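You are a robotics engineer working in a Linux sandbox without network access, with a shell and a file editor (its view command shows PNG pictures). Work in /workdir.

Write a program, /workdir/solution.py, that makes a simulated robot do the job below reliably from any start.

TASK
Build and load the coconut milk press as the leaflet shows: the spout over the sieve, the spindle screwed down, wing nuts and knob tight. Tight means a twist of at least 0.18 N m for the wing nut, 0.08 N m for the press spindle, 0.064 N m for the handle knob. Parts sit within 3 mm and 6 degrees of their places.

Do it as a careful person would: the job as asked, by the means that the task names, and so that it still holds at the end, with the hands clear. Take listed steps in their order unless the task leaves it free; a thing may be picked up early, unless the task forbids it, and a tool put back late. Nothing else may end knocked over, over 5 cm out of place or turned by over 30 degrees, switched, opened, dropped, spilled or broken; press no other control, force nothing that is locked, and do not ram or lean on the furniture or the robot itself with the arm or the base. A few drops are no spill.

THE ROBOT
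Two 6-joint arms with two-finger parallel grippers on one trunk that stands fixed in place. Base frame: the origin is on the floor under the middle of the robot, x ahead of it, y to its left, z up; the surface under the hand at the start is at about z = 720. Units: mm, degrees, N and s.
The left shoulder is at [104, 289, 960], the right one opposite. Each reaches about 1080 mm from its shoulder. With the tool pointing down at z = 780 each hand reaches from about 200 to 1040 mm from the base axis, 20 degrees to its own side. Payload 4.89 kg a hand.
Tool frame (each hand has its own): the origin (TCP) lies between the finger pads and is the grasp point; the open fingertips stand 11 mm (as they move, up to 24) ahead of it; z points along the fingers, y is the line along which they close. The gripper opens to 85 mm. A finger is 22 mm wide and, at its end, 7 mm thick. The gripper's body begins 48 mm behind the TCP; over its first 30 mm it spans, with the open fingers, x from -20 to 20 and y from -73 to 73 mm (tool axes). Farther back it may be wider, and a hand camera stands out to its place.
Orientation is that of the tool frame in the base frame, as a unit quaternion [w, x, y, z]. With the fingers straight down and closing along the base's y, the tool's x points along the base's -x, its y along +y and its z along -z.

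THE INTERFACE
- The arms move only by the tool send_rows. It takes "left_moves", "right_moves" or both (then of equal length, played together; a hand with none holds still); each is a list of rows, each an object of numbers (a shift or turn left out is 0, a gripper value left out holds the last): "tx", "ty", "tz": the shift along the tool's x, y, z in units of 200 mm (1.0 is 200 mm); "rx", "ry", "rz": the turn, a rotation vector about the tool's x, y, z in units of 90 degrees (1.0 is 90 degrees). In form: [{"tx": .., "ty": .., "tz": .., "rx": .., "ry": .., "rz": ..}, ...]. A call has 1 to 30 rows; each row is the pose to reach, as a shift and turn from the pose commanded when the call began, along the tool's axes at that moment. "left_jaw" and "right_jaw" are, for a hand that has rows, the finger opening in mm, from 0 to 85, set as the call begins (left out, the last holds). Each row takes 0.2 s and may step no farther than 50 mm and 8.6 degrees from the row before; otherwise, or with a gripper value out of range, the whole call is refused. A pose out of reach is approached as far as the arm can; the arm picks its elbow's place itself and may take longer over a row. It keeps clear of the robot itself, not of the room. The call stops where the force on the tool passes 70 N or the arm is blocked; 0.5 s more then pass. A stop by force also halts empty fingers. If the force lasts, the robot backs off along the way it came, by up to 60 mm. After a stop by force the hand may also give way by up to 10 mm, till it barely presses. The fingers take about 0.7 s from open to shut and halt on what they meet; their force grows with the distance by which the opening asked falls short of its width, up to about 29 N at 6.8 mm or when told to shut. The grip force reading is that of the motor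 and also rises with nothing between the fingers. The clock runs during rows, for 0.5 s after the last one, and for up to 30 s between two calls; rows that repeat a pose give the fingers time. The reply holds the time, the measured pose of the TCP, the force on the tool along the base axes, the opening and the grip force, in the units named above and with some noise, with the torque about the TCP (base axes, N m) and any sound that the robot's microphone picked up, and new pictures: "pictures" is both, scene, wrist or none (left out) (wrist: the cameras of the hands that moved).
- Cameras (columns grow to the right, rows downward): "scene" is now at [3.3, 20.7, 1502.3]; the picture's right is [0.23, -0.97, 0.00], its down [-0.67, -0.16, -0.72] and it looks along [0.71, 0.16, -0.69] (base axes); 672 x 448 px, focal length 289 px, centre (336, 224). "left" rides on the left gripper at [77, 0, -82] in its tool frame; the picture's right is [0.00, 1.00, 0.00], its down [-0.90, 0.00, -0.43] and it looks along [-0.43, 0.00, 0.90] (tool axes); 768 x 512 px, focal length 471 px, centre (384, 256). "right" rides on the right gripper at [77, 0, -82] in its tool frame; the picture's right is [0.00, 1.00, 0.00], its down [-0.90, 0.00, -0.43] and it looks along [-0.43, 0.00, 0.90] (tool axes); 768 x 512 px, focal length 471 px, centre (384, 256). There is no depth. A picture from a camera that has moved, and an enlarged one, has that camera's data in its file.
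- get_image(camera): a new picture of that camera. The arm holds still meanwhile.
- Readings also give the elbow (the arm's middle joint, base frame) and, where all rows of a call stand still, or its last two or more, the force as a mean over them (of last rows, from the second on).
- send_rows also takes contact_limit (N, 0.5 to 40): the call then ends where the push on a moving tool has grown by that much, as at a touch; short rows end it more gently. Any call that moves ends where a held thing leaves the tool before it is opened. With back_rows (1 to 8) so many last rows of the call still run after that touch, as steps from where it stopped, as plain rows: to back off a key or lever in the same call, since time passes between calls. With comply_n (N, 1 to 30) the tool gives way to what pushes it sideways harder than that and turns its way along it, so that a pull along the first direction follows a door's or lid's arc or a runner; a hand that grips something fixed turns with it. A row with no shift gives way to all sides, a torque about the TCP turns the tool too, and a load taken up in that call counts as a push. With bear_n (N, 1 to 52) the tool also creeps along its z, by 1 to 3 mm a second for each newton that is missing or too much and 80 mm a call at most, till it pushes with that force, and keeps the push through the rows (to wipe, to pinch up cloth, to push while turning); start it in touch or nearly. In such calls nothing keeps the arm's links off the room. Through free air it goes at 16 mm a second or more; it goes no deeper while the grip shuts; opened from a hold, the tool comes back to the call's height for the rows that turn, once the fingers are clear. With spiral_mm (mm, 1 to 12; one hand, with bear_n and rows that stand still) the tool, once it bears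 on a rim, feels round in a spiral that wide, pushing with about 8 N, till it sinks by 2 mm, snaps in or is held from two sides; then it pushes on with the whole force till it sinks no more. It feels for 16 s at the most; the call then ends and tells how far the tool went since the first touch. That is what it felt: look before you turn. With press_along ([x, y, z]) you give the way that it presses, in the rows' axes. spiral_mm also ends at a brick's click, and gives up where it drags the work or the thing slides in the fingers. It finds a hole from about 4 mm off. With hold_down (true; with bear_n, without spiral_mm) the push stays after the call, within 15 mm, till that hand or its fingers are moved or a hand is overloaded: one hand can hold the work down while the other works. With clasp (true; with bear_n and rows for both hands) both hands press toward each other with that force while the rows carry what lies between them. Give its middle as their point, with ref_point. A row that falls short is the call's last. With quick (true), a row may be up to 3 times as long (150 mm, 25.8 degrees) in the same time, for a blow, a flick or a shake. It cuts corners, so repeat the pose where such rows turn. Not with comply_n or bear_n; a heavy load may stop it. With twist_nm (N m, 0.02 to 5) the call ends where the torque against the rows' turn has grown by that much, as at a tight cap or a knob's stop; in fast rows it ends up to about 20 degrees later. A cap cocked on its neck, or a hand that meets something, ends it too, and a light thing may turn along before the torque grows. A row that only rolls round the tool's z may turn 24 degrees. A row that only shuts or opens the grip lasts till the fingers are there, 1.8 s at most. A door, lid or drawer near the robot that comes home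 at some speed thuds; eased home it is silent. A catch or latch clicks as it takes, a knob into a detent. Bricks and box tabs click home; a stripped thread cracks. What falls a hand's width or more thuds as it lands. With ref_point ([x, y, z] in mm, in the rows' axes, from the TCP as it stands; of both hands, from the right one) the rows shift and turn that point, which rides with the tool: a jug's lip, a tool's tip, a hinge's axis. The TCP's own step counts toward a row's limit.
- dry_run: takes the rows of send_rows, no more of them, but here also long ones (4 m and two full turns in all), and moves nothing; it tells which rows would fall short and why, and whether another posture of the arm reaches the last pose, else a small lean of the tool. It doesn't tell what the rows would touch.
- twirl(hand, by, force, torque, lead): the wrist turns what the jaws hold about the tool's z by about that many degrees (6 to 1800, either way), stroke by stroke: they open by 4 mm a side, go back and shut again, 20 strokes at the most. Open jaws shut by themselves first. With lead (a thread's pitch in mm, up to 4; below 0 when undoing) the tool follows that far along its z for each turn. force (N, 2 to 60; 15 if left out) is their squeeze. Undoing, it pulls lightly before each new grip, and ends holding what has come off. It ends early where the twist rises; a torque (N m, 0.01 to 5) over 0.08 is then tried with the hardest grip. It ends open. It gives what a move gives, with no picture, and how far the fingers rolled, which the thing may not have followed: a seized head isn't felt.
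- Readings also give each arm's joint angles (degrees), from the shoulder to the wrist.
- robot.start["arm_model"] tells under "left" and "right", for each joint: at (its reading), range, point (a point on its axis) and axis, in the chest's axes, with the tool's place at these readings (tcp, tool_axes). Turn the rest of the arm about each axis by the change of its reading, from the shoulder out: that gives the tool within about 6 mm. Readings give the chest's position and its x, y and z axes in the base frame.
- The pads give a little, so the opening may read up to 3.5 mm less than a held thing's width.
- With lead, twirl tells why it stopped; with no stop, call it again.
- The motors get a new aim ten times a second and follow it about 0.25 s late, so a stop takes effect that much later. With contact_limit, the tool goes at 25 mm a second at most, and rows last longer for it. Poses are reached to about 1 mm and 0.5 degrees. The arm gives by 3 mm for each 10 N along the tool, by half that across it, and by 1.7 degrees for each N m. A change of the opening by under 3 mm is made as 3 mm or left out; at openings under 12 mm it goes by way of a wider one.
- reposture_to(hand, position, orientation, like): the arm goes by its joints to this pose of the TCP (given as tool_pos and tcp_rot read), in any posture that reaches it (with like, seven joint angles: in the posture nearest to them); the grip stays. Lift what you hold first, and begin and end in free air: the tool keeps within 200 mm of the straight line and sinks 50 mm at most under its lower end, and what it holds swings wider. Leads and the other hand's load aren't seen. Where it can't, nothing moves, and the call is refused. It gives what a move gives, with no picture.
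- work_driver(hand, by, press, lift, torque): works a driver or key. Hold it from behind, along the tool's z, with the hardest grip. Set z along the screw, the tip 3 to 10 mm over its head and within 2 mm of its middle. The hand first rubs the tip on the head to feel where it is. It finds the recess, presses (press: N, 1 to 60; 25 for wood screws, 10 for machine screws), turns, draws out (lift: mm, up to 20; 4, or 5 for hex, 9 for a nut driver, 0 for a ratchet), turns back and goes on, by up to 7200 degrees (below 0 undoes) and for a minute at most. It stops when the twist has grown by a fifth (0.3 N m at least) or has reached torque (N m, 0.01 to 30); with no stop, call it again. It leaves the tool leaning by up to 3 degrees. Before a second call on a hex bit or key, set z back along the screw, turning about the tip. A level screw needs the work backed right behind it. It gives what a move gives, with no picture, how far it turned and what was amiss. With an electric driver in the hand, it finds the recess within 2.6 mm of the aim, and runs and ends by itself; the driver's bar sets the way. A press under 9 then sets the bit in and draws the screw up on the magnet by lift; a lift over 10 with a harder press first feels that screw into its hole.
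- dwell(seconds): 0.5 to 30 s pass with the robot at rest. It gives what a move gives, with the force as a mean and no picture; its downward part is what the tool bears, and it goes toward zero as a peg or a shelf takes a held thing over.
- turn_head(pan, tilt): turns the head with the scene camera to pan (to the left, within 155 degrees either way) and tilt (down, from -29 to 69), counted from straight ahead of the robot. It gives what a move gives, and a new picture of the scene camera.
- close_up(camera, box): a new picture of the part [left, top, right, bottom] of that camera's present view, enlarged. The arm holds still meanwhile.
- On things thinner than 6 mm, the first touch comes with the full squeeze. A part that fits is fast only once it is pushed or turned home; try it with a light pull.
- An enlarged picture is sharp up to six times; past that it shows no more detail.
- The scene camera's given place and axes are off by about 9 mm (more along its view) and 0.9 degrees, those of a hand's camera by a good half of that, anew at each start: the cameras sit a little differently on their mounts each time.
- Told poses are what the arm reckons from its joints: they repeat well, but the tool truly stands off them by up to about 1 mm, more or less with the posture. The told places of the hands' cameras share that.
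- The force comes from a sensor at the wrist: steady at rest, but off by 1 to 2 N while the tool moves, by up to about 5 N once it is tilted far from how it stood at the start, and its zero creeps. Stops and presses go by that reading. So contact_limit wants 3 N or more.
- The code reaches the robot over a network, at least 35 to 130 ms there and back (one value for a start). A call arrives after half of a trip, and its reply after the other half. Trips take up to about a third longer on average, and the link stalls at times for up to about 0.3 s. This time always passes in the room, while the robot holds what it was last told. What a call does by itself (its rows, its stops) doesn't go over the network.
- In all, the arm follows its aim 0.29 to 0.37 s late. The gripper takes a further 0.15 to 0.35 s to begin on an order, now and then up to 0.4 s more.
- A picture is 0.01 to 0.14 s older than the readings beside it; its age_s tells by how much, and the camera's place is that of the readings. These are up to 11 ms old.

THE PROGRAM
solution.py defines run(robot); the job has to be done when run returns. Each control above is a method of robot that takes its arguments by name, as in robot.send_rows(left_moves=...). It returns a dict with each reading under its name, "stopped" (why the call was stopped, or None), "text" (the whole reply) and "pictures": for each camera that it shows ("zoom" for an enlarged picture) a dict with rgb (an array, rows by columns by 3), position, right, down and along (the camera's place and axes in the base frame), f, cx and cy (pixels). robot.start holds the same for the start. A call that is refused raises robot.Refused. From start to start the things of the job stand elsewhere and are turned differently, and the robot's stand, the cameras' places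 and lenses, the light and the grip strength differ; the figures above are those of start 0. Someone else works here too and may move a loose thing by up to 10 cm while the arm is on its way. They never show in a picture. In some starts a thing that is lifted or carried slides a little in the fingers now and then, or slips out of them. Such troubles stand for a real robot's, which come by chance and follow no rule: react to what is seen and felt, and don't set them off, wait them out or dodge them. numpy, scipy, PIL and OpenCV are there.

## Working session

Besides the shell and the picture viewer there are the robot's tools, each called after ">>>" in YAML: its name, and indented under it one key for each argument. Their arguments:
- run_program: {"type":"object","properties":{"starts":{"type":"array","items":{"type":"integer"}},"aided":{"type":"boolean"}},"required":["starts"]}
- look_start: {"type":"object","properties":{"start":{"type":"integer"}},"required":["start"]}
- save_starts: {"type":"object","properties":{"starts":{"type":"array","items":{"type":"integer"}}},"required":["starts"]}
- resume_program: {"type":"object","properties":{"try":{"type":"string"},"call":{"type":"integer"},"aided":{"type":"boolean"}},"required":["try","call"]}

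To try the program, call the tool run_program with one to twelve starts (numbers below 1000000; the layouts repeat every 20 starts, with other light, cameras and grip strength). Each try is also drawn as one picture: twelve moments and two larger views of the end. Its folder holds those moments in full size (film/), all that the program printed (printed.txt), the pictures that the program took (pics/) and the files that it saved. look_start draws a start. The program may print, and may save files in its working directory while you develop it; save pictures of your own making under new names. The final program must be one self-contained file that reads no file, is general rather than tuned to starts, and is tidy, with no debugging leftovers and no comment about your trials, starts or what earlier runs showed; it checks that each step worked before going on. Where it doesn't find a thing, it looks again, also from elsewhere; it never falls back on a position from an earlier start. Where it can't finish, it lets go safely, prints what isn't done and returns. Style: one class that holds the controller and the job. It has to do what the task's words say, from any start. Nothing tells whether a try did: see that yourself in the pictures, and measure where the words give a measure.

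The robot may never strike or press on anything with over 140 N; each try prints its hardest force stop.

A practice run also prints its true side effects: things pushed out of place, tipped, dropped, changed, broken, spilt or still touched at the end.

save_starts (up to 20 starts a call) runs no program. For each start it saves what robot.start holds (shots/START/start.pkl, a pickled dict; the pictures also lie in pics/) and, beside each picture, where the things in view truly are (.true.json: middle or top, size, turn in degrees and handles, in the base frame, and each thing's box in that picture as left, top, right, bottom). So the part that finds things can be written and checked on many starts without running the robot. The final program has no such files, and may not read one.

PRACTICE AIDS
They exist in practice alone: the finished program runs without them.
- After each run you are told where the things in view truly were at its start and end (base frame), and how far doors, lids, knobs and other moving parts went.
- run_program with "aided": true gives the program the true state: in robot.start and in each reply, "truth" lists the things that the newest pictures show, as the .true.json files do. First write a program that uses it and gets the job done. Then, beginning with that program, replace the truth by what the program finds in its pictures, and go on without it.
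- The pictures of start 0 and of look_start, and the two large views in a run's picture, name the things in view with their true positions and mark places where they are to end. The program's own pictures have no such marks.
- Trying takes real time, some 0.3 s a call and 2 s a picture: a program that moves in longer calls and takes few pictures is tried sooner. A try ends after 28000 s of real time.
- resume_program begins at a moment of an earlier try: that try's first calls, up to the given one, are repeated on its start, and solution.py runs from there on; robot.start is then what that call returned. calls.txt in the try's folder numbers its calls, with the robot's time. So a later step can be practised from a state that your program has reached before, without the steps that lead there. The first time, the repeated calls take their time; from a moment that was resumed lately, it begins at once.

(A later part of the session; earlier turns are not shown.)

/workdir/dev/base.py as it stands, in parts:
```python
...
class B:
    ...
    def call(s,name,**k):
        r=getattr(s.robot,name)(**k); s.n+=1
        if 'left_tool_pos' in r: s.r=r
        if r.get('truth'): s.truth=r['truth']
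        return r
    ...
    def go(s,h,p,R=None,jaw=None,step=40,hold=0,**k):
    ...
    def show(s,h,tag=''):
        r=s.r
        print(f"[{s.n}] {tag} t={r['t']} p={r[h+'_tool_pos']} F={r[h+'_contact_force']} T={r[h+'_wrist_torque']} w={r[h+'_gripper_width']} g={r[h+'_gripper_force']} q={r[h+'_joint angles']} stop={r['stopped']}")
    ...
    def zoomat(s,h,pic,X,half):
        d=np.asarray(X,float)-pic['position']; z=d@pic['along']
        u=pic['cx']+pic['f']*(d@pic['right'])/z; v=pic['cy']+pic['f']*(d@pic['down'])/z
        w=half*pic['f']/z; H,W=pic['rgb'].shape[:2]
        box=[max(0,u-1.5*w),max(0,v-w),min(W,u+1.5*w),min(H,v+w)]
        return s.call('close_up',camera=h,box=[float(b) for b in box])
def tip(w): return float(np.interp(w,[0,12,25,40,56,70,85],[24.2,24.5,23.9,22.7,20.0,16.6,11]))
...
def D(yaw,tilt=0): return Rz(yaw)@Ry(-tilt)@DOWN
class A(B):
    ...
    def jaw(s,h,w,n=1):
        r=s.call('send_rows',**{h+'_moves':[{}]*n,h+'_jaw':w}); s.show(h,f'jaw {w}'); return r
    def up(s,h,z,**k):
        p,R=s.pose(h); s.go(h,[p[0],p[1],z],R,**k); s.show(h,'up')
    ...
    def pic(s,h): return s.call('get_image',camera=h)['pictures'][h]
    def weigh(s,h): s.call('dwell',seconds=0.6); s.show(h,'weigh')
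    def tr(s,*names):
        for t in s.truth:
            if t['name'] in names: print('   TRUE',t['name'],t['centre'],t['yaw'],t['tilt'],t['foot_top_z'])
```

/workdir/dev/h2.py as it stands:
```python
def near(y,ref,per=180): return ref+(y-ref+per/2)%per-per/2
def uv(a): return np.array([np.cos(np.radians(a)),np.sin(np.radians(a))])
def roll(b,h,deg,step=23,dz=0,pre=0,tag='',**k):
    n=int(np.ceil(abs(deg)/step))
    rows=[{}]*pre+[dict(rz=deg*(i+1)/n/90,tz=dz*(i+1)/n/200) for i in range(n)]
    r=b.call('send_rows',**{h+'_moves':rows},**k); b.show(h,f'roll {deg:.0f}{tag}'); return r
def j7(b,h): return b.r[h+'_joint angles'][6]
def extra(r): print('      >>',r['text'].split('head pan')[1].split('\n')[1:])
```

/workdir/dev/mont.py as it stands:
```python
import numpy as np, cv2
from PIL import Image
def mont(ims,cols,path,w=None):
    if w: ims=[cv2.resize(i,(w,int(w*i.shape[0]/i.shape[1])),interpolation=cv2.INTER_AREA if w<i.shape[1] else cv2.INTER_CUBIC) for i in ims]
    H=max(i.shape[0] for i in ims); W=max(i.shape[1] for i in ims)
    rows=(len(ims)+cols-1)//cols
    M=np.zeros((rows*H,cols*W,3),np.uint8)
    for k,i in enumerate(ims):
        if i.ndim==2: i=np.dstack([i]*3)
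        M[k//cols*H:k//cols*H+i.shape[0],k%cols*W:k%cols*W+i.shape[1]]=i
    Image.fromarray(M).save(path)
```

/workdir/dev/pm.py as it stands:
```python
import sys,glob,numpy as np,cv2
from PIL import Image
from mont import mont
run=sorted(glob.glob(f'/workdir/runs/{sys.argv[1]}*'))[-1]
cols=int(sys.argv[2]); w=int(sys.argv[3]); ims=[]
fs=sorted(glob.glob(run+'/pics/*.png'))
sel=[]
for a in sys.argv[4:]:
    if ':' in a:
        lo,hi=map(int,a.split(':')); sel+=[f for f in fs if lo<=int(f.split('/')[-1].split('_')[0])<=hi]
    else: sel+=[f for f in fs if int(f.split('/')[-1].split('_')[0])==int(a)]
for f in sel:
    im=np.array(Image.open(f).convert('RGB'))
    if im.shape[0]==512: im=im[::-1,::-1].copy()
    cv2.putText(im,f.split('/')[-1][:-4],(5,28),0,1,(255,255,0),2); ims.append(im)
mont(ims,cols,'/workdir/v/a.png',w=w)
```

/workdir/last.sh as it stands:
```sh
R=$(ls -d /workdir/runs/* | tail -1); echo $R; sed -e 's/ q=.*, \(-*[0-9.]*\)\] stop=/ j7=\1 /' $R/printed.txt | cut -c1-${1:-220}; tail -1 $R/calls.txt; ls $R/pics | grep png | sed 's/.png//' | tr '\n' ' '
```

>>> resume_program:
  try: "015_start7"
  call: 282
  aided: true

```text
start 7: the program ran to its end; ended at 605 s after 17 calls; force stops 0; side effects: none; picture: runs/016_start7/film.png
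truly, at the start (base frame, mm): press stand middle [718.0, 54.0, 817.0], turned 168.0 degrees; catch beaker middle [609.0, 270.0, 742.0], turned -86.0 degrees; milk sieve middle [699.0, 276.0, 734.0], turned -86.0 degrees; drip pan middle [752.0, 425.0, 737.0], turned -86.0 degrees; strainer dish middle [788.0, 297.0, 733.0], turned -86.0 degrees; press cylinder middle [605.0, 435.0, 757.0], turned -86.0 degrees; coconut bundle middle [648.0, 353.0, 742.0], turned -86.0 degrees; wooden plunger middle [629.0, -160.0, 744.0], turned -105.0 degrees; cross beam middle [798.0, -281.0, 732.0], turned -105.0 degrees; turning handle middle [730.0, -271.0, 729.0], turned -128.0 degrees; wing nut middle [647.0, -224.0, 734.0], turned 0.0 degrees; wing nut middle [697.0, -383.0, 734.0], turned 173.0 degrees; press spindle middle [713.0, -171.0, 765.0], turned -105.0 degrees; handle knob middle [570.0, -218.0, 733.0], turned -115.0 degrees; teal press tray middle [698.0, 361.0, 726.0], turned -86.0 degrees; teal spindle tray middle [697.0, -255.0, 733.0], turned -105.0 degrees
truly, at the end (base frame, mm): press stand middle [720.0, 51.0, 817.0], turned 167.0 degrees; catch beaker middle [732.0, 105.0, 752.0], turned -87.0 degrees; milk sieve middle [733.0, 106.0, 766.0], turned -9.0 degrees; drip pan middle [715.0, 28.0, 791.0], turned 169.0 degrees; strainer dish middle [711.0, 12.0, 791.0], turned -73.0 degrees; press cylinder middle [710.0, 11.0, 820.0], turned -99.0 degrees; wooden plunger middle [711.0, 12.0, 843.0], turned -118.0 degrees; cross beam middle [711.0, 12.0, 893.0], turned -13.0 degrees; turning handle middle [715.0, -277.0, 729.0], turned -122.0 degrees; wing nut middle [626.0, 31.0, 911.0], turned 93.0 degrees; wing nut middle [797.0, -8.0, 911.0], turned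 100.0 degrees; press spindle middle [711.0, 12.0, 904.0], turned 131.0 degrees; handle knob middle [552.0, -239.0, 733.0], turned -107.0 degrees; teal press tray middle [698.0, 361.0, 726.0], turned -86.0 degrees; teal spindle tray middle [678.0, -279.0, 733.0], turned -99.0 degrees; press leaflet middle [1070.0, 66.0, 853.0], turned -111.0 degrees
.2] T=[0.08, 0.07, -0.09] w=12.8 g=39.8 q=[23.8, 42.5, 0.0, 59.7, 102.1, 90.1, 89.2] stop=stopped in row 23 (right hand): the torque grew by the amount asked; the commanded pose is now the measured one
      >> ['stopped in row 23 (right hand): the torque grew by the amount asked; the commanded pose is now the measured one']
   TRUE press stand [720.0, 51.0, 817.0] 167.0 0 [720.0, 915.0]
   TRUE wooden plunger [711.0, 12.0, 843.0] -118.0 0 [823.0, 863.0]
   TRUE press spindle [711.0, 12.0, 904.0] 144.0 0 [864.0, 945.0]
[7] weigh t=594.5 p=[710.9, 12.3, 947.9] F=[0.3, -0.6, 0.2] T=[0.07, 0.07, -0.09] w=12.8 g=40.0 q=[23.8, 42.5, 0.0, 59.7, 102.1, 90.1, 89.1] stop=None
[8] roll 3 t=595.9 p=[710.9, 12.3, 947.9] F=[0.2, -0.9, 0.2] T=[0.11, 0.03, 0.13] w=12.8 g=39.7 q=[23.8, 42.5, 0.0, 59.7, 102.1, 90.1, 91.8] stop=None
      >> []
[9] roll 3 t=597.1 p=[710.9, 12.4, 947.9] F=[0.3, -0.6, 0.1] T=[0.07, 0.05, 0.13] w=12.8 g=39.8 q=[23.8, 42.5, 0.0, 59.7, 102.1, 90.1, 94.5] stop=None
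      >> []
[10] roll 3 t=598.5 p=[710.9, 12.4, 947.8] F=[-0.2, -0.1, 0.1] T=[-0.01, -0.03, 0.14] w=12.8 g=39.9 q=[23.8, 42.5, 0.0, 59.7, 102.1, 90.1, 97.5] stop=None
      >> []
[11] roll 3 t=599.8 p=[710.9, 12.4, 947.8] F=[0.2, -0.4, 0.1] T=[0.03, 0.04, 0.16] w=12.8 g=39.6 q=[23.8, 42.5, 0.0, 59.7, 102.1, 90.1, 100.4] stop=None
      >> []
[12] roll 3 t=601.1 p=[710.9, 12.4, 947.8] F=[0.4, -0.4, 0.0] T=[0.04, 0.06, 0.21] w=13.1 g=38.9 q=[23.8, 42.5, 0.0, 59.7, 102.1, 90.1, 103.4] stop=None
      >> []
[13] roll 3 t=602.4 p=[710.9, 12.6, 947.8] F=[0.1, -0.3, 0.0] T=[0.05, 0.01, 0.43] w=13.1 g=40.2 q=[23.8, 42.5, 0.0, 59.7, 102.1, 90.1, 106.2] stop=None
      >> []
   TRUE press stand [720.0, 51.0, 817.0] 167.0 0 [720.0, 915.0]
   TRUE wooden plunger [711.0, 12.0, 843.0] -118.0 0 [823.0, 863.0]
   TRUE press spindle [711.0, 12.0, 904.0] 131.0 0 [864.0, 945.0]
[15] jaw 30 t=603.8 p=[710.9, 12.6, 947.8] F=[-0.1, -0.3, -0.1] T=[0.04, 0.01, 0.02] w=30.4 g=0.1 q=[23.8, 42.5, 0.0, 59.7, 102.1, 90.1, 106.7] stop=None
[16] up t=604.9 p=[710.7, 12.7, 1019.7] F=[0.2, -0.3, -0.1] T=[0.05, 0.03, 0.01] w=30.4 g=0.1 q=[23.8, 41.0, 0.0, 51.8, 92.7, 90.1, 106.7] stop=None
   TRUE press stand [720.0, 51.0, 817.0] 167.0 0 [720.0, 915.0]
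   TRUE wooden plunger [711.0, 12.0, 843.0] -118.0 0 [823.0, 863.0]
   TRUE turning handle [715.0, -277.0, 729.0] -122.0 0 [724.0, 735.0]
   TRUE press spindle [711.0, 12.0, 904.0] 131.0 0 [864.0, 945.0]
   TRUE handle knob [552.0, -239.0, 733.0] -107.0 0 [724.0, 742.0]
```

```bash
cd /workdir; bash last.sh
```

```text
/workdir/runs/016_start7
[1] roll -300 t=575.4 p=[710.7, 12.3, 950.8] F=[0.0, -0.3, 0.2] T=[0.03, 0.03, 0.01] w=24.5 g=0.2 j7=-146.5 None
[2] roll 300 t=583.5 p=[711.1, 11.9, 949.3] F=[0.1, 0.4, 0.2] T=[-0.06, 0.05, 0.02] w=12.8 g=39.8 j7=153.6 None
      >> []
   TRUE press stand [720.0, 51.0, 817.0] 167.0 0 [720.0, 915.0]
   TRUE wooden plunger [711.0, 12.0, 843.0] -118.0 0 [823.0, 863.0]
   TRUE press spindle [711.0, 12.0, 905.0] 20.0 0 [865.0, 946.0]
[4] roll -300 t=587.6 p=[711.1, 11.9, 949.1] F=[0.3, -0.1, 0.4] T=[0.02, 0.05, 0.02] w=24.5 g=0.0 j7=-146.5 None
[5] roll 300 t=593.3 p=[710.9, 12.3, 947.9] F=[0.3, -0.5, 0.2] T=[0.08, 0.07, -0.09] w=12.8 g=39.8 j7=89.2 stopped in row 23 (right hand): the torque grew by the amount asked; the commanded pose is now the measured one
      >> ['stopped in row 23 (right hand): the torque grew by the amount asked; the commanded pose is now the measured one']
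   TRUE press stand [720.0, 51.0, 817.0] 167.0 0 [720.0, 915.0]
   TRUE wooden plunger [711.0, 12.0, 843.0] -118.0 0 [823.0, 863.0]
   TRUE press spindle [711.0, 12.0, 904.0] 144.0 0 [864.0, 945.0]
[7] weigh t=594.5 p=[710.9, 12.3, 947.9] F=[0.3, -0.6, 0.2] T=[0.07, 0.07, -0.09] w=12.8 g=40.0 j7=89.1 None
[8] roll 3 t=595.9 p=[710.9, 12.3, 947.9] F=[0.2, -0.9, 0.2] T=[0.11, 0.03, 0.13] w=12.8 g=39.7 j7=91.8 None
      >> []
[9] roll 3 t=597.1 p=[710.9, 12.4, 947.9] F=[0.3, -0.6, 0.1] T=[0.07, 0.05, 0.13] w=12.8 g=39.8 j7=94.5 None
      >> []
[10] roll 3 t=598.5 p=[710.9, 12.4, 947.8] F=[-0.2, -0.1, 0.1] T=[-0.01, -0.03, 0.14] w=12.8 g=39.9 j7=97.5 None
      >> []
[11] roll 3 t=599.8 p=[710.9, 12.4, 947.8] F=[0.2, -0.4, 0.1] T=[0.03, 0.04, 0.16] w=12.8 g=39.6 j7=100.4 None
      >> []
[12] roll 3 t=601.1 p=[710.9, 12.4, 947.8] F=[0.4, -0.4, 0.0] T=[0.04, 0.06, 0.21] w=13.1 g=38.9 j7=103.4 None
      >> []
[13] roll 3 t=602.4 p=[710.9, 12.6, 947.8] F=[0.1, -0.3, 0.0] T=[0.05, 0.01, 0.43] w=13.1 g=40.2 j7=106.2 None
      >> []
   TRUE press stand [720.0, 51.0, 817.0] 167.0 0 [720.0, 915.0]
   TRUE wooden plunger [711.0, 12.0, 843.0] -118.0 0 [823.0, 863.0]
   TRUE press spindle [711.0, 12.0, 904.0] 131.0 0 [864.0, 945.0]
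[15] jaw 30 t=603.8 p=[710.9, 12.6, 947.8] F=[-0.1, -0.3, -0.1] T=[0.04, 0.01, 0.02] w=30.4 g=0.1 j7=106.7 None
[16] up t=604.9 p=[710.7, 12.7, 1019.7] F=[0.2, -0.3, -0.1] T=[0.05, 0.03, 0.01] w=30.4 g=0.1 j7=106.7 None
   TRUE press stand [720.0, 51.0, 817.0] 167.0 0 [720.0, 915.0]
   TRUE wooden plunger [711.0, 12.0, 843.0] -118.0 0 [823.0, 863.0]
   TRUE turning handle [715.0, -277.0, 729.0] -122.0 0 [724.0, 735.0]
   TRUE press spindle [711.0, 12.0, 904.0] 131.0 0 [864.0, 945.0]
   TRUE handle knob [552.0, -239.0, 733.0] -107.0 0 [724.0, 742.0]
299 605.0 s get_image
331_right 334_right 337_right 346_right 349_right 
```

```bash
cd /workdir; cat > dev/p2.py <<'EOF'
def run(robot):
    b=A(robot); h='right'
    c=np.array([711.0,12.2])
    xy=[715,-277]; y0=near(-122,0); z=725.5+tip(28)
    b.go(h,[*xy,1020],D(y0),jaw=44); b.go(h,[*xy,z+30],D(y0),hold=1); b.pic(h); b.go(h,[*xy,z],D(y0),step=8); b.jaw(h,0); b.up(h,1020); p=b.pic(h); b.tr('turning handle')
    b.zoomat(h,p,[*xy,1000],30)
    zz=z-724+933.5
    b.go(h,[*c,1020],D(11)); b.go(h,[*c,zz+16],D(11),hold=1); p=b.pic(h); b.tr('turning handle','press spindle'); b.zoomat(h,p,[*c,945],30)
    b.go(h,[*c,zz+2],D(11),step=4); p=b.pic(h);b.zoomat(h,p,[*c,935],30)
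    r=b.go(h,[*c,zz-14],D(11),step=1,contact_limit=4); b.show(h,f'touch, flush at {zz}'); p=b.pic(h); b.tr('turning handle','press spindle'); b.zoomat(h,p,[*c,935],30)
    b.jaw(h,44); b.up(h,1020); b.pic(h); b.tr('turning handle','press spindle')
    xy=[552,-239]; z=725.5+tip(26)
    b.go(h,[*xy,1020],D(0),jaw=44); b.go(h,[*xy,z+30],D(0),hold=1); b.pic(h); b.go(h,[*xy,z],D(0),step=8); b.jaw(h,0); b.up(h,1020); p=b.pic(h); b.tr('handle knob')
    b.zoomat(h,p,[*xy,1005],30)
    zz=z-724+944.5
    b.go(h,[*c,1020],D(170)); b.go(h,[*c,zz+4],D(170),hold=1); p=b.pic(h); b.tr('handle knob'); b.zoomat(h,p,[*c,945],30)
    r=b.go(h,[*c,zz-12],D(170),step=1,contact_limit=4); b.show(h,f'touch, flush at {zz}'); b.pic(h); b.tr('handle knob')
    for i in range(10):
        r=roll(b,h,300,dz=1.0*300/360+(i==0)*0.5,step=15,pre=1,twist_nm=0.05,right_jaw=0); extra(r); b.pic(h); b.tr('handle knob','press spindle')
        if r['stopped']: break
        roll(b,h,-300,pre=1,right_jaw=36)
    for i in range(12):
        r=roll(b,h,2,step=1); extra(r)
        if abs(r[h+'_wrist_torque'][2])>0.16: break
    b.jaw(h,44); b.up(h,1050); b.pic(h); b.tr('handle knob','turning handle','press spindle')
EOF
cat dev/base.py dev/h2.py dev/p2.py > solution.py
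```

```text
(no output)
```

>>> resume_program:
  try: "016_start7"
  call: 299
  aided: true

```text
start 7: the program ran to its end; ended at 684 s after 55 calls; force stops 0; side effects: none; picture: runs/017_start7/film.png
truly, at the start (base frame, mm): press stand middle [718.0, 54.0, 817.0], turned 168.0 degrees; catch beaker middle [609.0, 270.0, 742.0], turned -86.0 degrees; milk sieve middle [699.0, 276.0, 734.0], turned -86.0 degrees; drip pan middle [752.0, 425.0, 737.0], turned -86.0 degrees; strainer dish middle [788.0, 297.0, 733.0], turned -86.0 degrees; press cylinder middle [605.0, 435.0, 757.0], turned -86.0 degrees; coconut bundle middle [648.0, 353.0, 742.0], turned -86.0 degrees; wooden plunger middle [629.0, -160.0, 744.0], turned -105.0 degrees; cross beam middle [798.0, -281.0, 732.0], turned -105.0 degrees; turning handle middle [730.0, -271.0, 729.0], turned -128.0 degrees; wing nut middle [647.0, -224.0, 734.0], turned 0.0 degrees; wing nut middle [697.0, -383.0, 734.0], turned 173.0 degrees; press spindle middle [713.0, -171.0, 765.0], turned -105.0 degrees; handle knob middle [570.0, -218.0, 733.0], turned -115.0 degrees; teal press tray middle [698.0, 361.0, 726.0], turned -86.0 degrees; teal spindle tray middle [697.0, -255.0, 733.0], turned -105.0 degrees
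truly, at the end (base frame, mm): press stand middle [720.0, 51.0, 817.0], turned 167.0 degrees; catch beaker middle [732.0, 105.0, 752.0], turned -87.0 degrees; milk sieve middle [733.0, 106.0, 766.0], turned -9.0 degrees; drip pan middle [715.0, 28.0, 791.0], turned 169.0 degrees; strainer dish middle [711.0, 12.0, 791.0], turned -73.0 degrees; press cylinder middle [710.0, 11.0, 820.0], turned -99.0 degrees; wooden plunger middle [711.0, 12.0, 843.0], turned -118.0 degrees; cross beam middle [711.0, 12.0, 893.0], turned -13.0 degrees; turning handle middle [711.0, 12.0, 928.0], turned -169.0 degrees; wing nut middle [626.0, 31.0, 911.0], turned 93.0 degrees; wing nut middle [797.0, -8.0, 911.0], turned 100.0 degrees; press spindle middle [711.0, 12.0, 904.0], turned 131.0 degrees; handle knob middle [711.0, 12.0, 948.0], turned -61.0 degrees; teal press tray middle [698.0, 361.0, 726.0], turned -86.0 degrees; press leaflet middle [1070.0, 66.0, 853.0], turned -111.0 degrees; teal spindle tray middle [678.0, -279.0, 733.0], turned -99.0 degrees
2.0, 948.0] -38.0 0 [939.0, 957.0]
[41] roll 2 t=668.5 p=[711.0, 12.0, 957.6] F=[0.5, -0.5, 0.3] T=[0.07, 0.07, 0.03] w=24.8 g=39.8 q=[23.7, 42.1, 0.0, 59.1, 101.2, 90.0, 17.7] stop=None
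      >> []
[42] roll 2 t=669.6 p=[711.0, 12.0, 957.6] F=[0.4, -0.5, 0.4] T=[0.06, 0.05, 0.03] w=24.8 g=40.1 q=[23.7, 42.1, 0.0, 59.1, 101.2, 90.0, 19.9] stop=None
      >> []
[43] roll 2 t=670.7 p=[711.0, 12.0, 957.6] F=[0.6, -0.7, 0.4] T=[0.08, 0.07, 0.04] w=24.8 g=39.6 q=[23.7, 42.1, 0.0, 59.1, 101.2, 89.9, 21.8] stop=None
      >> []
[44] roll 2 t=671.9 p=[711.0, 12.0, 957.6] F=[0.4, -0.4, 0.2] T=[0.07, 0.06, 0.03] w=24.8 g=39.7 q=[23.7, 42.1, 0.0, 59.1, 101.2, 89.9, 23.7] stop=None
      >> []
[45] roll 2 t=673.0 p=[711.0, 12.0, 957.6] F=[0.6, -0.7, 0.4] T=[0.07, 0.08, 0.03] w=24.8 g=39.6 q=[23.7, 42.1, 0.0, 59.1, 101.2, 89.9, 25.8] stop=None
      >> []
[46] roll 2 t=674.1 p=[711.0, 12.0, 957.6] F=[0.2, -0.4, 0.3] T=[0.05, 0.04, 0.02] w=24.8 g=39.9 q=[23.7, 42.1, 0.0, 59.1, 101.2, 89.9, 27.7] stop=None
      >> []
[47] roll 2 t=675.2 p=[711.0, 12.0, 957.5] F=[0.4, -0.5, 0.0] T=[0.06, 0.05, 0.02] w=24.8 g=40.1 q=[23.7, 42.1, 0.0, 59.1, 101.2, 89.9, 29.6] stop=None
      >> []
[48] roll 2 t=676.3 p=[711.0, 12.0, 957.5] F=[0.4, -0.2, 0.3] T=[0.01, 0.06, 0.03] w=24.8 g=39.9 q=[23.7, 42.1, 0.0, 59.1, 101.2, 89.9, 31.8] stop=None
      >> []
[49] roll 2 t=677.4 p=[711.0, 12.0, 957.5] F=[0.4, -0.3, 0.1] T=[0.03, 0.04, 0.03] w=24.8 g=39.5 q=[23.7, 42.1, 0.0, 59.1, 101.2, 89.9, 33.9] stop=None
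      >> []
[50] roll 2 t=678.5 p=[711.0, 12.0, 957.5] F=[0.5, -0.5, 0.6] T=[0.07, 0.07, 0.02] w=24.8 g=39.7 q=[23.7, 42.1, 0.0, 59.1, 101.2, 89.9, 35.9] stop=None
      >> []
[51] roll 2 t=679.6 p=[711.0, 12.0, 957.5] F=[0.2, -0.2, 0.4] T=[0.02, 0.03, 0.02] w=24.8 g=40.3 q=[23.7, 42.1, 0.0, 59.1, 101.2, 89.9, 37.9] stop=None
      >> []
[52] roll 2 t=680.7 p=[711.0, 12.0, 957.5] F=[0.3, -0.3, 0.4] T=[0.04, 0.04, 0.03] w=24.8 g=40.1 q=[23.7, 42.1, 0.0, 59.1, 101.2, 89.9, 39.9] stop=None
      >> []
[53] jaw 44 t=682.2 p=[711.0, 12.0, 957.5] F=[0.2, -0.3, 0.3] T=[0.04, 0.04, 0.01] w=43.9 g=0.1 q=[23.7, 42.1, 0.0, 59.1, 101.2, 89.9, 39.9] stop=None
[54] up t=683.5 p=[710.8, 12.1, 1049.7] F=[0.2, -0.4, -0.5] T=[0.05, 0.03, 0.01] w=43.9 g=0.0 q=[23.7, 40.7, 0.0, 47.9, 88.7, 89.9, 39.9] stop=None
   TRUE turning handle [711.0, 12.0, 928.0] -169.0 0 [923.0, 934.0]
   TRUE press spindle [711.0, 12.0, 904.0] 131.0 0 [864.0, 945.0]
   TRUE handle knob [711.0, 12.0, 948.0] -61.0 0 [939.0, 957.0]
```

```bash
cd /workdir; bash last.sh
```

```text
/workdir/runs/017_start7
[5] jaw 0 t=615.1 p=[714.8, -276.4, 748.8] F=[0.3, -0.3, 0.7] T=[0.03, 0.01, 0.02] w=28.4 g=40.0 j7=-57.0 None
[6] up t=617.2 p=[714.9, -276.4, 1020.0] F=[0.5, -0.4, -1.0] T=[0.07, 0.07, 0.0] w=28.4 g=39.5 j7=-57.0 None
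   TRUE turning handle [715.0, -276.0, 1001.0] -122.0 0 [995.0, 1006.0]
   TRUE turning handle [711.0, 12.0, 955.0] -169.0 0 [949.0, 961.0]
   TRUE press spindle [711.0, 12.0, 904.0] 131.0 0 [864.0, 945.0]
[16] touch, flush at 958.66 t=628.5 p=[711.0, 12.1, 947.7] F=[0.5, -0.3, 1.1] T=[0.03, 0.08, 0.0] w=28.4 g=39.6 j7=12.6 stopped in row 16 (right hand): the force on the tool changed by as much as was asked; the commanded
   TRUE turning handle [711.0, 12.0, 928.0] -169.0 0 [923.0, 934.0]
   TRUE press spindle [711.0, 12.0, 904.0] 131.0 0 [864.0, 945.0]
[19] jaw 44 t=630.0 p=[711.0, 12.2, 947.7] F=[0.3, -0.3, 0.5] T=[0.04, 0.05, 0.0] w=44.5 g=0.1 j7=12.6 None
[20] up t=631.1 p=[711.1, 12.5, 1019.6] F=[0.1, -0.4, 0.0] T=[0.05, 0.03, 0.0] w=44.5 g=0.0 j7=12.7 None
   TRUE turning handle [711.0, 12.0, 928.0] -169.0 0 [923.0, 934.0]
   TRUE press spindle [711.0, 12.0, 904.0] 131.0 0 [864.0, 945.0]
[26] jaw 0 t=639.3 p=[552.1, -239.5, 749.6] F=[0.4, -0.3, 0.2] T=[0.05, 0.07, 0.02] w=25.2 g=39.7 j7=5.6 None
[27] up t=641.4 p=[551.0, -240.4, 1020.3] F=[0.2, -0.2, -0.2] T=[0.03, 0.03, 0.0] w=25.2 g=40.0 j7=5.5 None
   TRUE handle knob [551.0, -240.0, 1004.0] -106.0 1 [995.0, 1013.0]
   TRUE handle knob [712.0, 12.0, 964.0] 65.0 1 [955.0, 973.0]
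[34] touch, flush at 969.82 t=652.2 p=[710.8, 11.9, 959.4] F=[0.3, -0.6, 0.6] T=[0.05, 0.05, 0.03] w=24.8 g=39.6 j7=-146.4 stopped in row 16 (right hand): the force on the tool changed by as much as was asked; the comman
   TRUE handle knob [711.0, 12.0, 949.0] 65.0 0 [940.0, 958.0]
[36] roll 300 t=657.6 p=[710.9, 12.0, 958.6] F=[0.7, -0.5, 0.8] T=[0.08, 0.08, 0.03] w=24.8 g=39.7 j7=153.4 None
      >> []
   TRUE press spindle [711.0, 12.0, 904.0] 131.0 0 [864.0, 945.0]
   TRUE handle knob [711.0, 12.0, 948.0] 125.0 0 [939.0, 957.0]
[38] roll -300 t=661.8 p=[711.0, 12.1, 957.8] F=[0.3, -0.6, 0.4] T=[0.1, 0.04, 0.0] w=36.0 g=0.1 j7=-146.4 None
[39] roll 300 t=667.3 p=[711.0, 12.1, 957.6] F=[0.7, -0.5, 0.5] T=[0.04, 0.09, 0.0] w=24.8 g=39.5 j7=16.3 stopped in row 14 (right hand): the torque grew by the amount asked; the commanded pose is now the measured one
      >> ['stopped in row 14 (right hand): the torque grew by the amount asked; the commanded pose is now the measured one']
   TRUE press spindle [711.0, 12.0, 904.0] 131.0 0 [864.0, 945.0]
   TRUE handle knob [711.0, 12.0, 948.0] -38.0 0 [939.0, 957.0]
[41] roll 2 t=668.5 p=[711.0, 12.0, 957.6] F=[0.5, -0.5, 0.3] T=[0.07, 0.07, 0.03] w=24.8 g=39.8 j7=17.7 None
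      >> []
[42] roll 2 t=669.6 p=[711.0, 12.0, 957.6] F=[0.4, -0.5, 0.4] T=[0.06, 0.05, 0.03] w=24.8 g=40.1 j7=19.9 None
      >> []
[43] roll 2 t=670.7 p=[711.0, 12.0, 957.6] F=[0.6, -0.7, 0.4] T=[0.08, 0.07, 0.04] w=24.8 g=39.6 j7=21.8 None
      >> []
[44] roll 2 t=671.9 p=[711.0, 12.0, 957.6] F=[0.4, -0.4, 0.2] T=[0.07, 0.06, 0.03] w=24.8 g=39.7 j7=23.7 None
      >> []
[45] roll 2 t=673.0 p=[711.0, 12.0, 957.6] F=[0.6, -0.7, 0.4] T=[0.07, 0.08, 0.03] w=24.8 g=39.6 j7=25.8 None
      >> []
[46] roll 2 t=674.1 p=[711.0, 12.0, 957.6] F=[0.2, -0.4, 0.3] T=[0.05, 0.04, 0.02] w=24.8 g=39.9 j7=27.7 None
      >> []
[47] roll 2 t=675.2 p=[711.0, 12.0, 957.5] F=[0.4, -0.5, 0.0] T=[0.06, 0.05, 0.02] w=24.8 g=40.1 j7=29.6 None
      >> []
[48] roll 2 t=676.3 p=[711.0, 12.0, 957.5] F=[0.4, -0.2, 0.3] T=[0.01, 0.06, 0.03] w=24.8 g=39.9 j7=31.8 None
      >> []
[49] roll 2 t=677.4 p=[711.0, 12.0, 957.5] F=[0.4, -0.3, 0.1] T=[0.03, 0.04, 0.03] w=24.8 g=39.5 j7=33.9 None
      >> []
[50] roll 2 t=678.5 p=[711.0, 12.0, 957.5] F=[0.5, -0.5, 0.6] T=[0.07, 0.07, 0.02] w=24.8 g=39.7 j7=35.9 None
      >> []
[51] roll 2 t=679.6 p=[711.0, 12.0, 957.5] F=[0.2, -0.2, 0.4] T=[0.02, 0.03, 0.02] w=24.8 g=40.3 j7=37.9 None
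      >> []
[52] roll 2 t=680.7 p=[711.0, 12.0, 957.5] F=[0.3, -0.3, 0.4] T=[0.04, 0.04, 0.03] w=24.8 g=40.1 j7=39.9 None
      >> []
[53] jaw 44 t=682.2 p=[711.0, 12.0, 957.5] F=[0.2, -0.3, 0.3] T=[0.04, 0.04, 0.01] w=43.9 g=0.1 j7=39.9 None
[54] up t=683.5 p=[710.8, 12.1, 1049.7] F=[0.2, -0.4, -0.5] T=[0.05, 0.03, 0.01] w=43.9 g=0.0 j7=39.9 None
   TRUE turning handle [711.0, 12.0, 928.0] -169.0 0 [923.0, 934.0]
   TRUE press spindle [711.0, 12.0, 904.0] 131.0 0 [864.0, 945.0]
   TRUE handle knob [711.0, 12.0, 948.0] -61.0 0 [939.0, 957.0]
354 683.6 s get_image
351_right 354_right 358_right 359_zoom 362_right 363_zoom 365_right 366_zoom 368_right 369_zoom 372_right 376_right 380_right 381_zoom 384_right 385_zoom 387_right 389_right 392_right 408_right 
```

```bash
cd /workdir; cat > dev/p2.py <<'EOF'
def run(robot):
    b=A(robot); h='right'
    c=np.array([711.0,12.2])
    b.go(h,[*c,1000],D(170),jaw=36); b.go(h,[*c,958],D(170),step=10)
    for i in range(12):
        r=roll(b,h,312,dz=1.0*312/360,step=24,pre=1,twist_nm=0.08,right_jaw=0); extra(r); b.pic(h); b.tr('handle knob','press spindle')
        if r['stopped']: break
        r=b.call('send_rows',right_moves=[{}]+[dict(rz=-312*(k+1)/13/90) for k in range(13)],right_jaw=36)
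    for i in range(25):
        r=roll(b,h,2,step=1); extra(r)
        if abs(r[h+'_wrist_torque'][2])>0.2: break
    b.weigh(h)
    b.jaw(h,44); b.up(h,1050); b.pic(h); b.tr('handle knob','turning handle','press spindle')
EOF
cat dev/base.py dev/h2.py dev/p2.py > solution.py
```

```text
(no output)
```

>>> resume_program:
  try: "017_start7"
  call: 354
  aided: true

```text
start 7: the program ran to its end; ended at 815 s after 67 calls; force stops 0; side effects: none; picture: runs/018_start7/film.png
truly, at the start (base frame, mm): press stand middle [718.0, 54.0, 817.0], turned 168.0 degrees; catch beaker middle [609.0, 270.0, 742.0], turned -86.0 degrees; milk sieve middle [699.0, 276.0, 734.0], turned -86.0 degrees; drip pan middle [752.0, 425.0, 737.0], turned -86.0 degrees; strainer dish middle [788.0, 297.0, 733.0], turned -86.0 degrees; press cylinder middle [605.0, 435.0, 757.0], turned -86.0 degrees; coconut bundle middle [648.0, 353.0, 742.0], turned -86.0 degrees; wooden plunger middle [629.0, -160.0, 744.0], turned -105.0 degrees; cross beam middle [798.0, -281.0, 732.0], turned -105.0 degrees; turning handle middle [730.0, -271.0, 729.0], turned -128.0 degrees; wing nut middle [647.0, -224.0, 734.0], turned 0.0 degrees; wing nut middle [697.0, -383.0, 734.0], turned 173.0 degrees; press spindle middle [713.0, -171.0, 765.0], turned -105.0 degrees; handle knob middle [570.0, -218.0, 733.0], turned -115.0 degrees; teal press tray middle [698.0, 361.0, 726.0], turned -86.0 degrees; teal spindle tray middle [697.0, -255.0, 733.0], turned -105.0 degrees
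truly, at the end (base frame, mm): press stand middle [720.0, 51.0, 817.0], turned 167.0 degrees; catch beaker middle [732.0, 105.0, 752.0], turned -87.0 degrees; milk sieve middle [733.0, 106.0, 766.0], turned -9.0 degrees; drip pan middle [715.0, 28.0, 791.0], turned 169.0 degrees; strainer dish middle [711.0, 12.0, 791.0], turned -73.0 degrees; press cylinder middle [710.0, 11.0, 820.0], turned -99.0 degrees; wooden plunger middle [711.0, 12.0, 843.0], turned -118.0 degrees; cross beam middle [711.0, 12.0, 893.0], turned -13.0 degrees; turning handle middle [711.0, 12.0, 928.0], turned -169.0 degrees; wing nut middle [626.0, 31.0, 911.0], turned 93.0 degrees; wing nut middle [797.0, -8.0, 911.0], turned 100.0 degrees; press spindle middle [711.0, 12.0, 904.0], turned 131.0 degrees; handle knob middle [711.0, 12.0, 947.0], turned 163.0 degrees; teal press tray middle [698.0, 361.0, 726.0], turned -86.0 degrees; press leaflet middle [1070.0, 66.0, 853.0], turned -111.0 degrees; teal spindle tray middle [678.0, -279.0, 733.0], turned -99.0 degrees
 40.4, 0.0, 49.3, 89.9, 89.5, -108.8] stop=None
      >> []
[53] roll 2 t=800.9 p=[713.0, 7.0, 1043.9] F=[0.4, 0.0, 0.2] T=[0.01, 0.07, 0.02] w=36.0 g=0.0 q=[23.1, 40.4, 0.0, 49.3, 89.9, 89.5, -106.8] stop=None
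      >> []
[54] roll 2 t=802.0 p=[712.9, 7.0, 1043.9] F=[0.5, -0.2, 0.2] T=[0.03, 0.09, 0.04] w=36.0 g=0.1 q=[23.1, 40.4, 0.0, 49.4, 90.0, 89.5, -104.8] stop=None
      >> []
[55] roll 2 t=803.1 p=[712.9, 7.0, 1043.9] F=[0.4, -0.1, 0.3] T=[0.01, 0.07, 0.02] w=36.0 g=0.1 q=[23.1, 40.4, 0.0, 49.4, 90.0, 89.5, -102.7] stop=None
      >> []
[56] roll 2 t=804.2 p=[712.9, 7.0, 1043.9] F=[0.3, -0.3, 0.5] T=[0.02, 0.05, 0.01] w=36.0 g=0.0 q=[23.1, 40.3, 0.0, 49.4, 90.0, 89.5, -100.7] stop=None
      >> []
[57] roll 2 t=805.3 p=[712.9, 6.9, 1044.0] F=[0.4, 0.1, 0.5] T=[-0.01, 0.07, 0.02] w=36.0 g=0.1 q=[23.1, 40.3, 0.0, 49.4, 90.0, 89.5, -98.7] stop=None
      >> []
[58] roll 2 t=806.4 p=[712.8, 7.0, 1044.0] F=[0.4, -0.3, 0.4] T=[0.03, 0.06, 0.02] w=36.0 g=0.1 q=[23.1, 40.3, 0.0, 49.5, 90.1, 89.5, -96.7] stop=None
      >> []
[59] roll 2 t=807.5 p=[712.8, 7.0, 1044.0] F=[0.0, -0.2, 0.2] T=[0.03, 0.02, 0.02] w=36.0 g=0.0 q=[23.1, 40.3, 0.0, 49.5, 90.1, 89.5, -94.6] stop=None
      >> []
[60] roll 2 t=808.6 p=[712.7, 7.0, 1044.0] F=[0.5, 0.0, 0.0] T=[0.0, 0.07, 0.02] w=36.0 g=0.1 q=[23.1, 40.3, 0.0, 49.4, 90.0, 89.5, -92.7] stop=None
      >> []
[61] roll 2 t=809.7 p=[712.7, 7.0, 1044.2] F=[0.3, -0.1, 0.2] T=[0.01, 0.06, 0.03] w=36.0 g=0.1 q=[23.1, 40.3, 0.0, 49.4, 90.0, 89.5, -90.7] stop=None
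      >> []
[62] roll 2 t=810.8 p=[712.7, 7.0, 1044.2] F=[0.2, -0.2, 0.4] T=[0.03, 0.03, 0.02] w=36.0 g=0.1 q=[23.1, 40.3, 0.0, 49.4, 90.0, 89.5, -88.6] stop=None
      >> []
[63] roll 2 t=811.9 p=[712.7, 7.0, 1044.2] F=[0.5, -0.1, 0.3] T=[0.02, 0.08, 0.02] w=36.0 g=0.1 q=[23.2, 40.3, 0.0, 49.5, 90.1, 89.5, -86.6] stop=None
      >> []
[64] weigh t=813.1 p=[712.7, 7.0, 1044.2] F=[0.4, -0.2, 0.3] T=[0.03, 0.06, 0.01] w=36.0 g=0.2 q=[23.2, 40.3, 0.0, 49.5, 90.1, 89.5, -86.6] stop=None
[65] jaw 44 t=814.4 p=[712.7, 7.0, 1044.2] F=[0.5, 0.0, 0.2] T=[-0.01, 0.07, 0.02] w=43.9 g=0.1 q=[23.2, 40.3, 0.0, 49.5, 90.1, 89.5, -86.6] stop=None
[66] up t=815.3 p=[713.0, 7.3, 1050.3] F=[0.5, 0.0, 0.0] T=[-0.01, 0.09, 0.01] w=43.9 g=0.0 q=[23.2, 40.3, 0.0, 48.5, 89.2, 89.5, -86.6] stop=None
   TRUE turning handle [711.0, 12.0, 928.0] -169.0 0 [923.0, 934.0]
   TRUE press spindle [711.0, 12.0, 904.0] 131.0 0 [864.0, 945.0]
   TRUE handle knob [711.0, 12.0, 947.0] 163.0 0 [938.0, 956.0]
```

```bash
cd /workdir; bash last.sh 130; cd dev; python3 pm.py 017 4 450 354 358 359 362 363 366 368 369 376 380 381 384 385 387 389 408
```

```text
/workdir/runs/018_start7
[3] roll 312 t=687.6 p=[712.9, 7.3, 1053.9] F=[0.4, -0.1, 0.4] T=[0.01, 0.08, 0.0] w=0.0 g=30.2 j7=175.3 None
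      >> []
   TRUE press spindle [711.0, 12.0, 904.0] 131.0 0 [864.0, 945.0]
   TRUE handle knob [711.0, 12.0, 947.0] 163.0 0 [938.0, 956.0]
[6] roll 312 t=696.0 p=[713.2, 7.2, 1053.6] F=[0.2, -0.2, 0.3] T=[0.04, 0.05, 0.01] w=0.0 g=32.1 j7=175.3 None
      >> []
   TRUE press spindle [711.0, 12.0, 904.0] 131.0 0 [864.0, 945.0]
   TRUE handle knob [711.0, 12.0, 947.0] 163.0 0 [938.0, 956.0]
[9] roll 312 t=704.2 p=[713.2, 7.6, 1052.1] F=[0.6, -0.1, 0.2] T=[0.03, 0.1, 0.0] w=0.0 g=32.4 j7=175.3 None
      >> []
   TRUE press spindle [711.0, 12.0, 904.0] 131.0 0 [864.0, 945.0]
   TRUE handle knob [711.0, 12.0, 947.0] 163.0 0 [938.0, 956.0]
[12] roll 312 t=712.8 p=[713.2, 7.1, 1051.8] F=[0.3, -0.1, 0.3] T=[0.01, 0.05, 0.01] w=0.0 g=32.0 j7=175.4 None
      >> []
   TRUE press spindle [711.0, 12.0, 904.0] 131.0 0 [864.0, 945.0]
   TRUE handle knob [711.0, 12.0, 947.0] 163.0 0 [938.0, 956.0]
[15] roll 312 t=721.0 p=[713.1, 7.3, 1051.1] F=[0.0, -0.3, 0.5] T=[0.05, 0.0, 0.02] w=0.0 g=31.9 j7=175.2 None
      >> []
   TRUE press spindle [711.0, 12.0, 904.0] 131.0 0 [864.0, 945.0]
   TRUE handle knob [711.0, 12.0, 947.0] 163.0 0 [938.0, 956.0]
[18] roll 312 t=729.5 p=[713.2, 7.3, 1049.6] F=[0.4, -0.2, 0.4] T=[0.03, 0.07, 0.01] w=0.0 g=32.1 j7=175.3 None
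      >> []
   TRUE press spindle [711.0, 12.0, 904.0] 131.0 0 [864.0, 945.0]
   TRUE handle knob [711.0, 12.0, 947.0] 163.0 0 [938.0, 956.0]
[21] roll 312 t=738.0 p=[713.3, 7.2, 1048.4] F=[0.2, -0.6, 0.5] T=[0.08, 0.02, 0.01] w=0.0 g=31.9 j7=175.4 None
      >> []
   TRUE press spindle [711.0, 12.0, 904.0] 131.0 0 [864.0, 945.0]
   TRUE handle knob [711.0, 12.0, 947.0] 163.0 0 [938.0, 956.0]
[24] roll 312 t=746.5 p=[713.6, 7.2, 1047.2] F=[0.1, -0.4, 0.3] T=[0.05, 0.04, 0.02] w=0.0 g=31.7 j7=175.4 None
      >> []
   TRUE press spindle [711.0, 12.0, 904.0] 131.0 0 [864.0, 945.0]
   TRUE handle knob [711.0, 12.0, 947.0] 163.0 0 [938.0, 956.0]
[27] roll 312 t=754.9 p=[713.4, 7.7, 1047.2] F=[0.3, -0.5, 0.0] T=[0.08, 0.05, 0.02] w=0.0 g=32.3 j7=175.3 None
      >> []
   TRUE press spindle [711.0, 12.0, 904.0] 131.0 0 [864.0, 945.0]
   TRUE handle knob [711.0, 12.0, 947.0] 163.0 0 [938.0, 956.0]
[30] roll 312 t=763.3 p=[713.5, 7.6, 1046.4] F=[0.0, -0.5, -0.1] T=[0.07, 0.0, 0.01] w=0.0 g=32.0 j7=175.4 None
      >> []
   TRUE press spindle [711.0, 12.0, 904.0] 131.0 0 [864.0, 945.0]
   TRUE handle knob [711.0, 12.0, 947.0] 163.0 0 [938.0, 956.0]
[33] roll 312 t=771.8 p=[713.7, 7.5, 1045.4] F=[0.2, -0.3, 0.4] T=[0.06, 0.03, 0.02] w=0.0 g=32.5 j7=175.4 None
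      >> []
   TRUE press spindle [711.0, 12.0, 904.0] 131.0 0 [864.0, 945.0]
   TRUE handle knob [711.0, 12.0, 947.0] 163.0 0 [938.0, 956.0]
[36] roll 312 t=780.1 p=[713.1, 7.2, 1044.6] F=[0.2, -0.2, 0.3] T=[0.02, 0.04, 0.0] w=0.0 g=32.3 j7=175.4 None
      >> []
   TRUE press spindle [711.0, 12.0, 904.0] 131.0 0 [864.0, 945.0]
   TRUE handle knob [711.0, 12.0, 947.0] 163.0 0 [938.0, 956.0]
[39] roll 2 t=785.5 p=[713.3, 7.4, 1044.2] F=[0.2, 0.1, 0.3] T=[-0.02, 0.04, 0.02] w=36.0 g=0.1 j7=-134.7 None
      >> []
[40] roll 2 t=786.5 p=[713.3, 7.4, 1044.2] F=[0.2, 0.0, 0.4] T=[-0.01, 0.05, 0.01] w=36.0 g=0.1 j7=-132.7 None
      >> []
[41] roll 2 t=787.6 p=[713.3, 7.4, 1044.3] F=[0.3, -0.2, 0.5] T=[0.03, 0.05, 0.02] w=36.0 g=0.1 j7=-130.8 None
      >> []
[42] roll 2 t=788.8 p=[713.3, 7.4, 1044.3] F=[0.1, 0.0, 0.6] T=[-0.02, 0.04, 0.01] w=36.0 g=0.1 j7=-128.8 None
      >> []
[43] roll 2 t=789.9 p=[713.3, 7.4, 1044.4] F=[0.0, -0.1, 0.5] T=[0.03, 0.01, 0.03] w=36.0 g=0.2 j7=-126.8 None
      >> []
[44] roll 2 t=791.0 p=[713.3, 7.4, 1044.4] F=[0.1, -0.1, 0.5] T=[0.03, 0.03, 0.0] w=36.0 g=0.1 j7=-124.8 None
      >> []
[45] roll 2 t=792.1 p=[713.3, 7.4, 1044.5] F=[0.0, -0.3, 0.5] T=[0.05, 0.01, 0.02] w=36.0 g=0.1 j7=-122.8 None
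      >> []
[46] roll 2 t=793.2 p=[713.3, 7.4, 1044.5] F=[0.2, -0.3, 0.5] T=[0.03, 0.03, 0.0] w=36.0 g=0.0 j7=-120.8 None
      >> []
[47] roll 2 t=794.3 p=[713.3, 7.4, 1044.6] F=[0.2, -0.1, 0.2] T=[0.0, 0.05, 0.0] w=36.0 g=0.1 j7=-118.7 None
      >> []
[48] roll 2 t=795.4 p=[713.2, 7.4, 1044.6] F=[0.4, -0.3, 0.1] T=[0.04, 0.06, 0.02] w=36.0 g=0.2 j7=-116.7 None
      >> []
[49] roll 2 t=796.5 p=[713.2, 7.3, 1044.7] F=[0.3, -0.2, 0.2] T=[0.01, 0.06, 0.0] w=36.0 g=0.1 j7=-114.7 None
      >> []
[50] roll 2 t=797.6 p=[713.2, 7.4, 1044.7] F=[0.0, 0.1, 0.7] T=[-0.02, 0.01, 0.01] w=36.0 g=0.1 j7=-112.8 None
      >> []
[51] roll 2 t=798.7 p=[713.2, 7.3, 1044.8] F=[0.1, -0.2, 0.4] T=[0.02, 0.02, 0.01] w=36.0 g=0.2 j7=-110.8 None
      >> []
[52] roll 2 t=799.8 p=[712.9, 7.0, 1043.9] F=[0.2, -0.1, 0.2] T=[0.01, 0.05, 0.02] w=36.0 g=0.1 j7=-108.8 None
      >> []
[53] roll 2 t=800.9 p=[713.0, 7.0, 1043.9] F=[0.4, 0.0, 0.2] T=[0.01, 0.07, 0.02] w=36.0 g=0.0 j7=-106.8 None
      >> []
[54] roll 2 t=802.0 p=[712.9, 7.0, 1043.9] F=[0.5, -0.2, 0.2] T=[0.03, 0.09, 0.04] w=36.0 g=0.1 j7=-104.8 None
      >> []
[55] roll 2 t=803.1 p=[712.9, 7.0, 1043.9] F=[0.4, -0.1, 0.3] T=[0.01, 0.07, 0.02] w=36.0 g=0.1 j7=-102.7 None
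      >> []
[56] roll 2 t=804.2 p=[712.9, 7.0, 1043.9] F=[0.3, -0.3, 0.5] T=[0.02, 0.05, 0.01] w=36.0 g=0.0 j7=-100.7 None
      >> []
[57] roll 2 t=805.3 p=[712.9, 6.9, 1044.0] F=[0.4, 0.1, 0.5] T=[-0.01, 0.07, 0.02] w=36.0 g=0.1 j7=-98.7 None
      >> []
[58] roll 2 t=806.4 p=[712.8, 7.0, 1044.0] F=[0.4, -0.3, 0.4] T=[0.03, 0.06, 0.02] w=36.0 g=0.1 j7=-96.7 None
      >> []
[59] roll 2 t=807.5 p=[712.8, 7.0, 1044.0] F=[0.0, -0.2, 0.2] T=[0.03, 0.02, 0.02] w=36.0 g=0.0 j7=-94.6 None
      >> []
[60] roll 2 t=808.6 p=[712.7, 7.0, 1044.0] F=[0.5, 0.0, 0.0] T=[0.0, 0.07, 0.02] w=36.0 g=0.1 j7=-92.7 None
      >> []
[61] roll 2 t=809.7 p=[712.7, 7.0, 1044.2] F=[0.3, -0.1, 0.2] T=[0.01, 0.06, 0.03] w=36.0 g=0.1 j7=-90.7 None
      >> []
[62] roll 2 t=810.8 p=[712.7, 7.0, 1044.2] F=[0.2, -0.2, 0.4] T=[0.03, 0.03, 0.02] w=36.0 g=0.1 j7=-88.6 None
      >> []
[63] roll 2 t=811.9 p=[712.7, 7.0, 1044.2] F=[0.5, -0.1, 0.3] T=[0.02, 0.08, 0.02] w=36.0 g=0.1 j7=-86.6 None
      >> []
[64] weigh t=813.1 p=[712.7, 7.0, 1044.2] F=[0.4, -0.2, 0.3] T=[0.03, 0.06, 0.01] w=36.0 g=0.2 j7=-86.6 None
[65] jaw 44 t=814.4 p=[712.7, 7.0, 1044.2] F=[0.5, 0.0, 0.2] T=[-0.01, 0.07, 0.02] w=43.9 g=0.1 j7=-86.6 None
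[66] up t=815.3 p=[713.0, 7.3, 1050.3] F=[0.5, 0.0, 0.0] T=[-0.01, 0.09, 0.01] w=43.9 g=0.0 j7=-86.6 None
   TRUE turning handle [711.0, 12.0, 928.0] -169.0 0 [923.0, 934.0]
   TRUE press spindle [711.0, 12.0, 904.0] 131.0 0 [864.0, 945.0]
   TRUE handle knob [711.0, 12.0, 947.0] 163.0 0 [938.0, 956.0]
421 815.4 s get_image
410_right 414_right 417_right 420_right 424_right 427_right 430_right 433_right 437_right 440_right 443_right 446_right 449_right 480_right 
```

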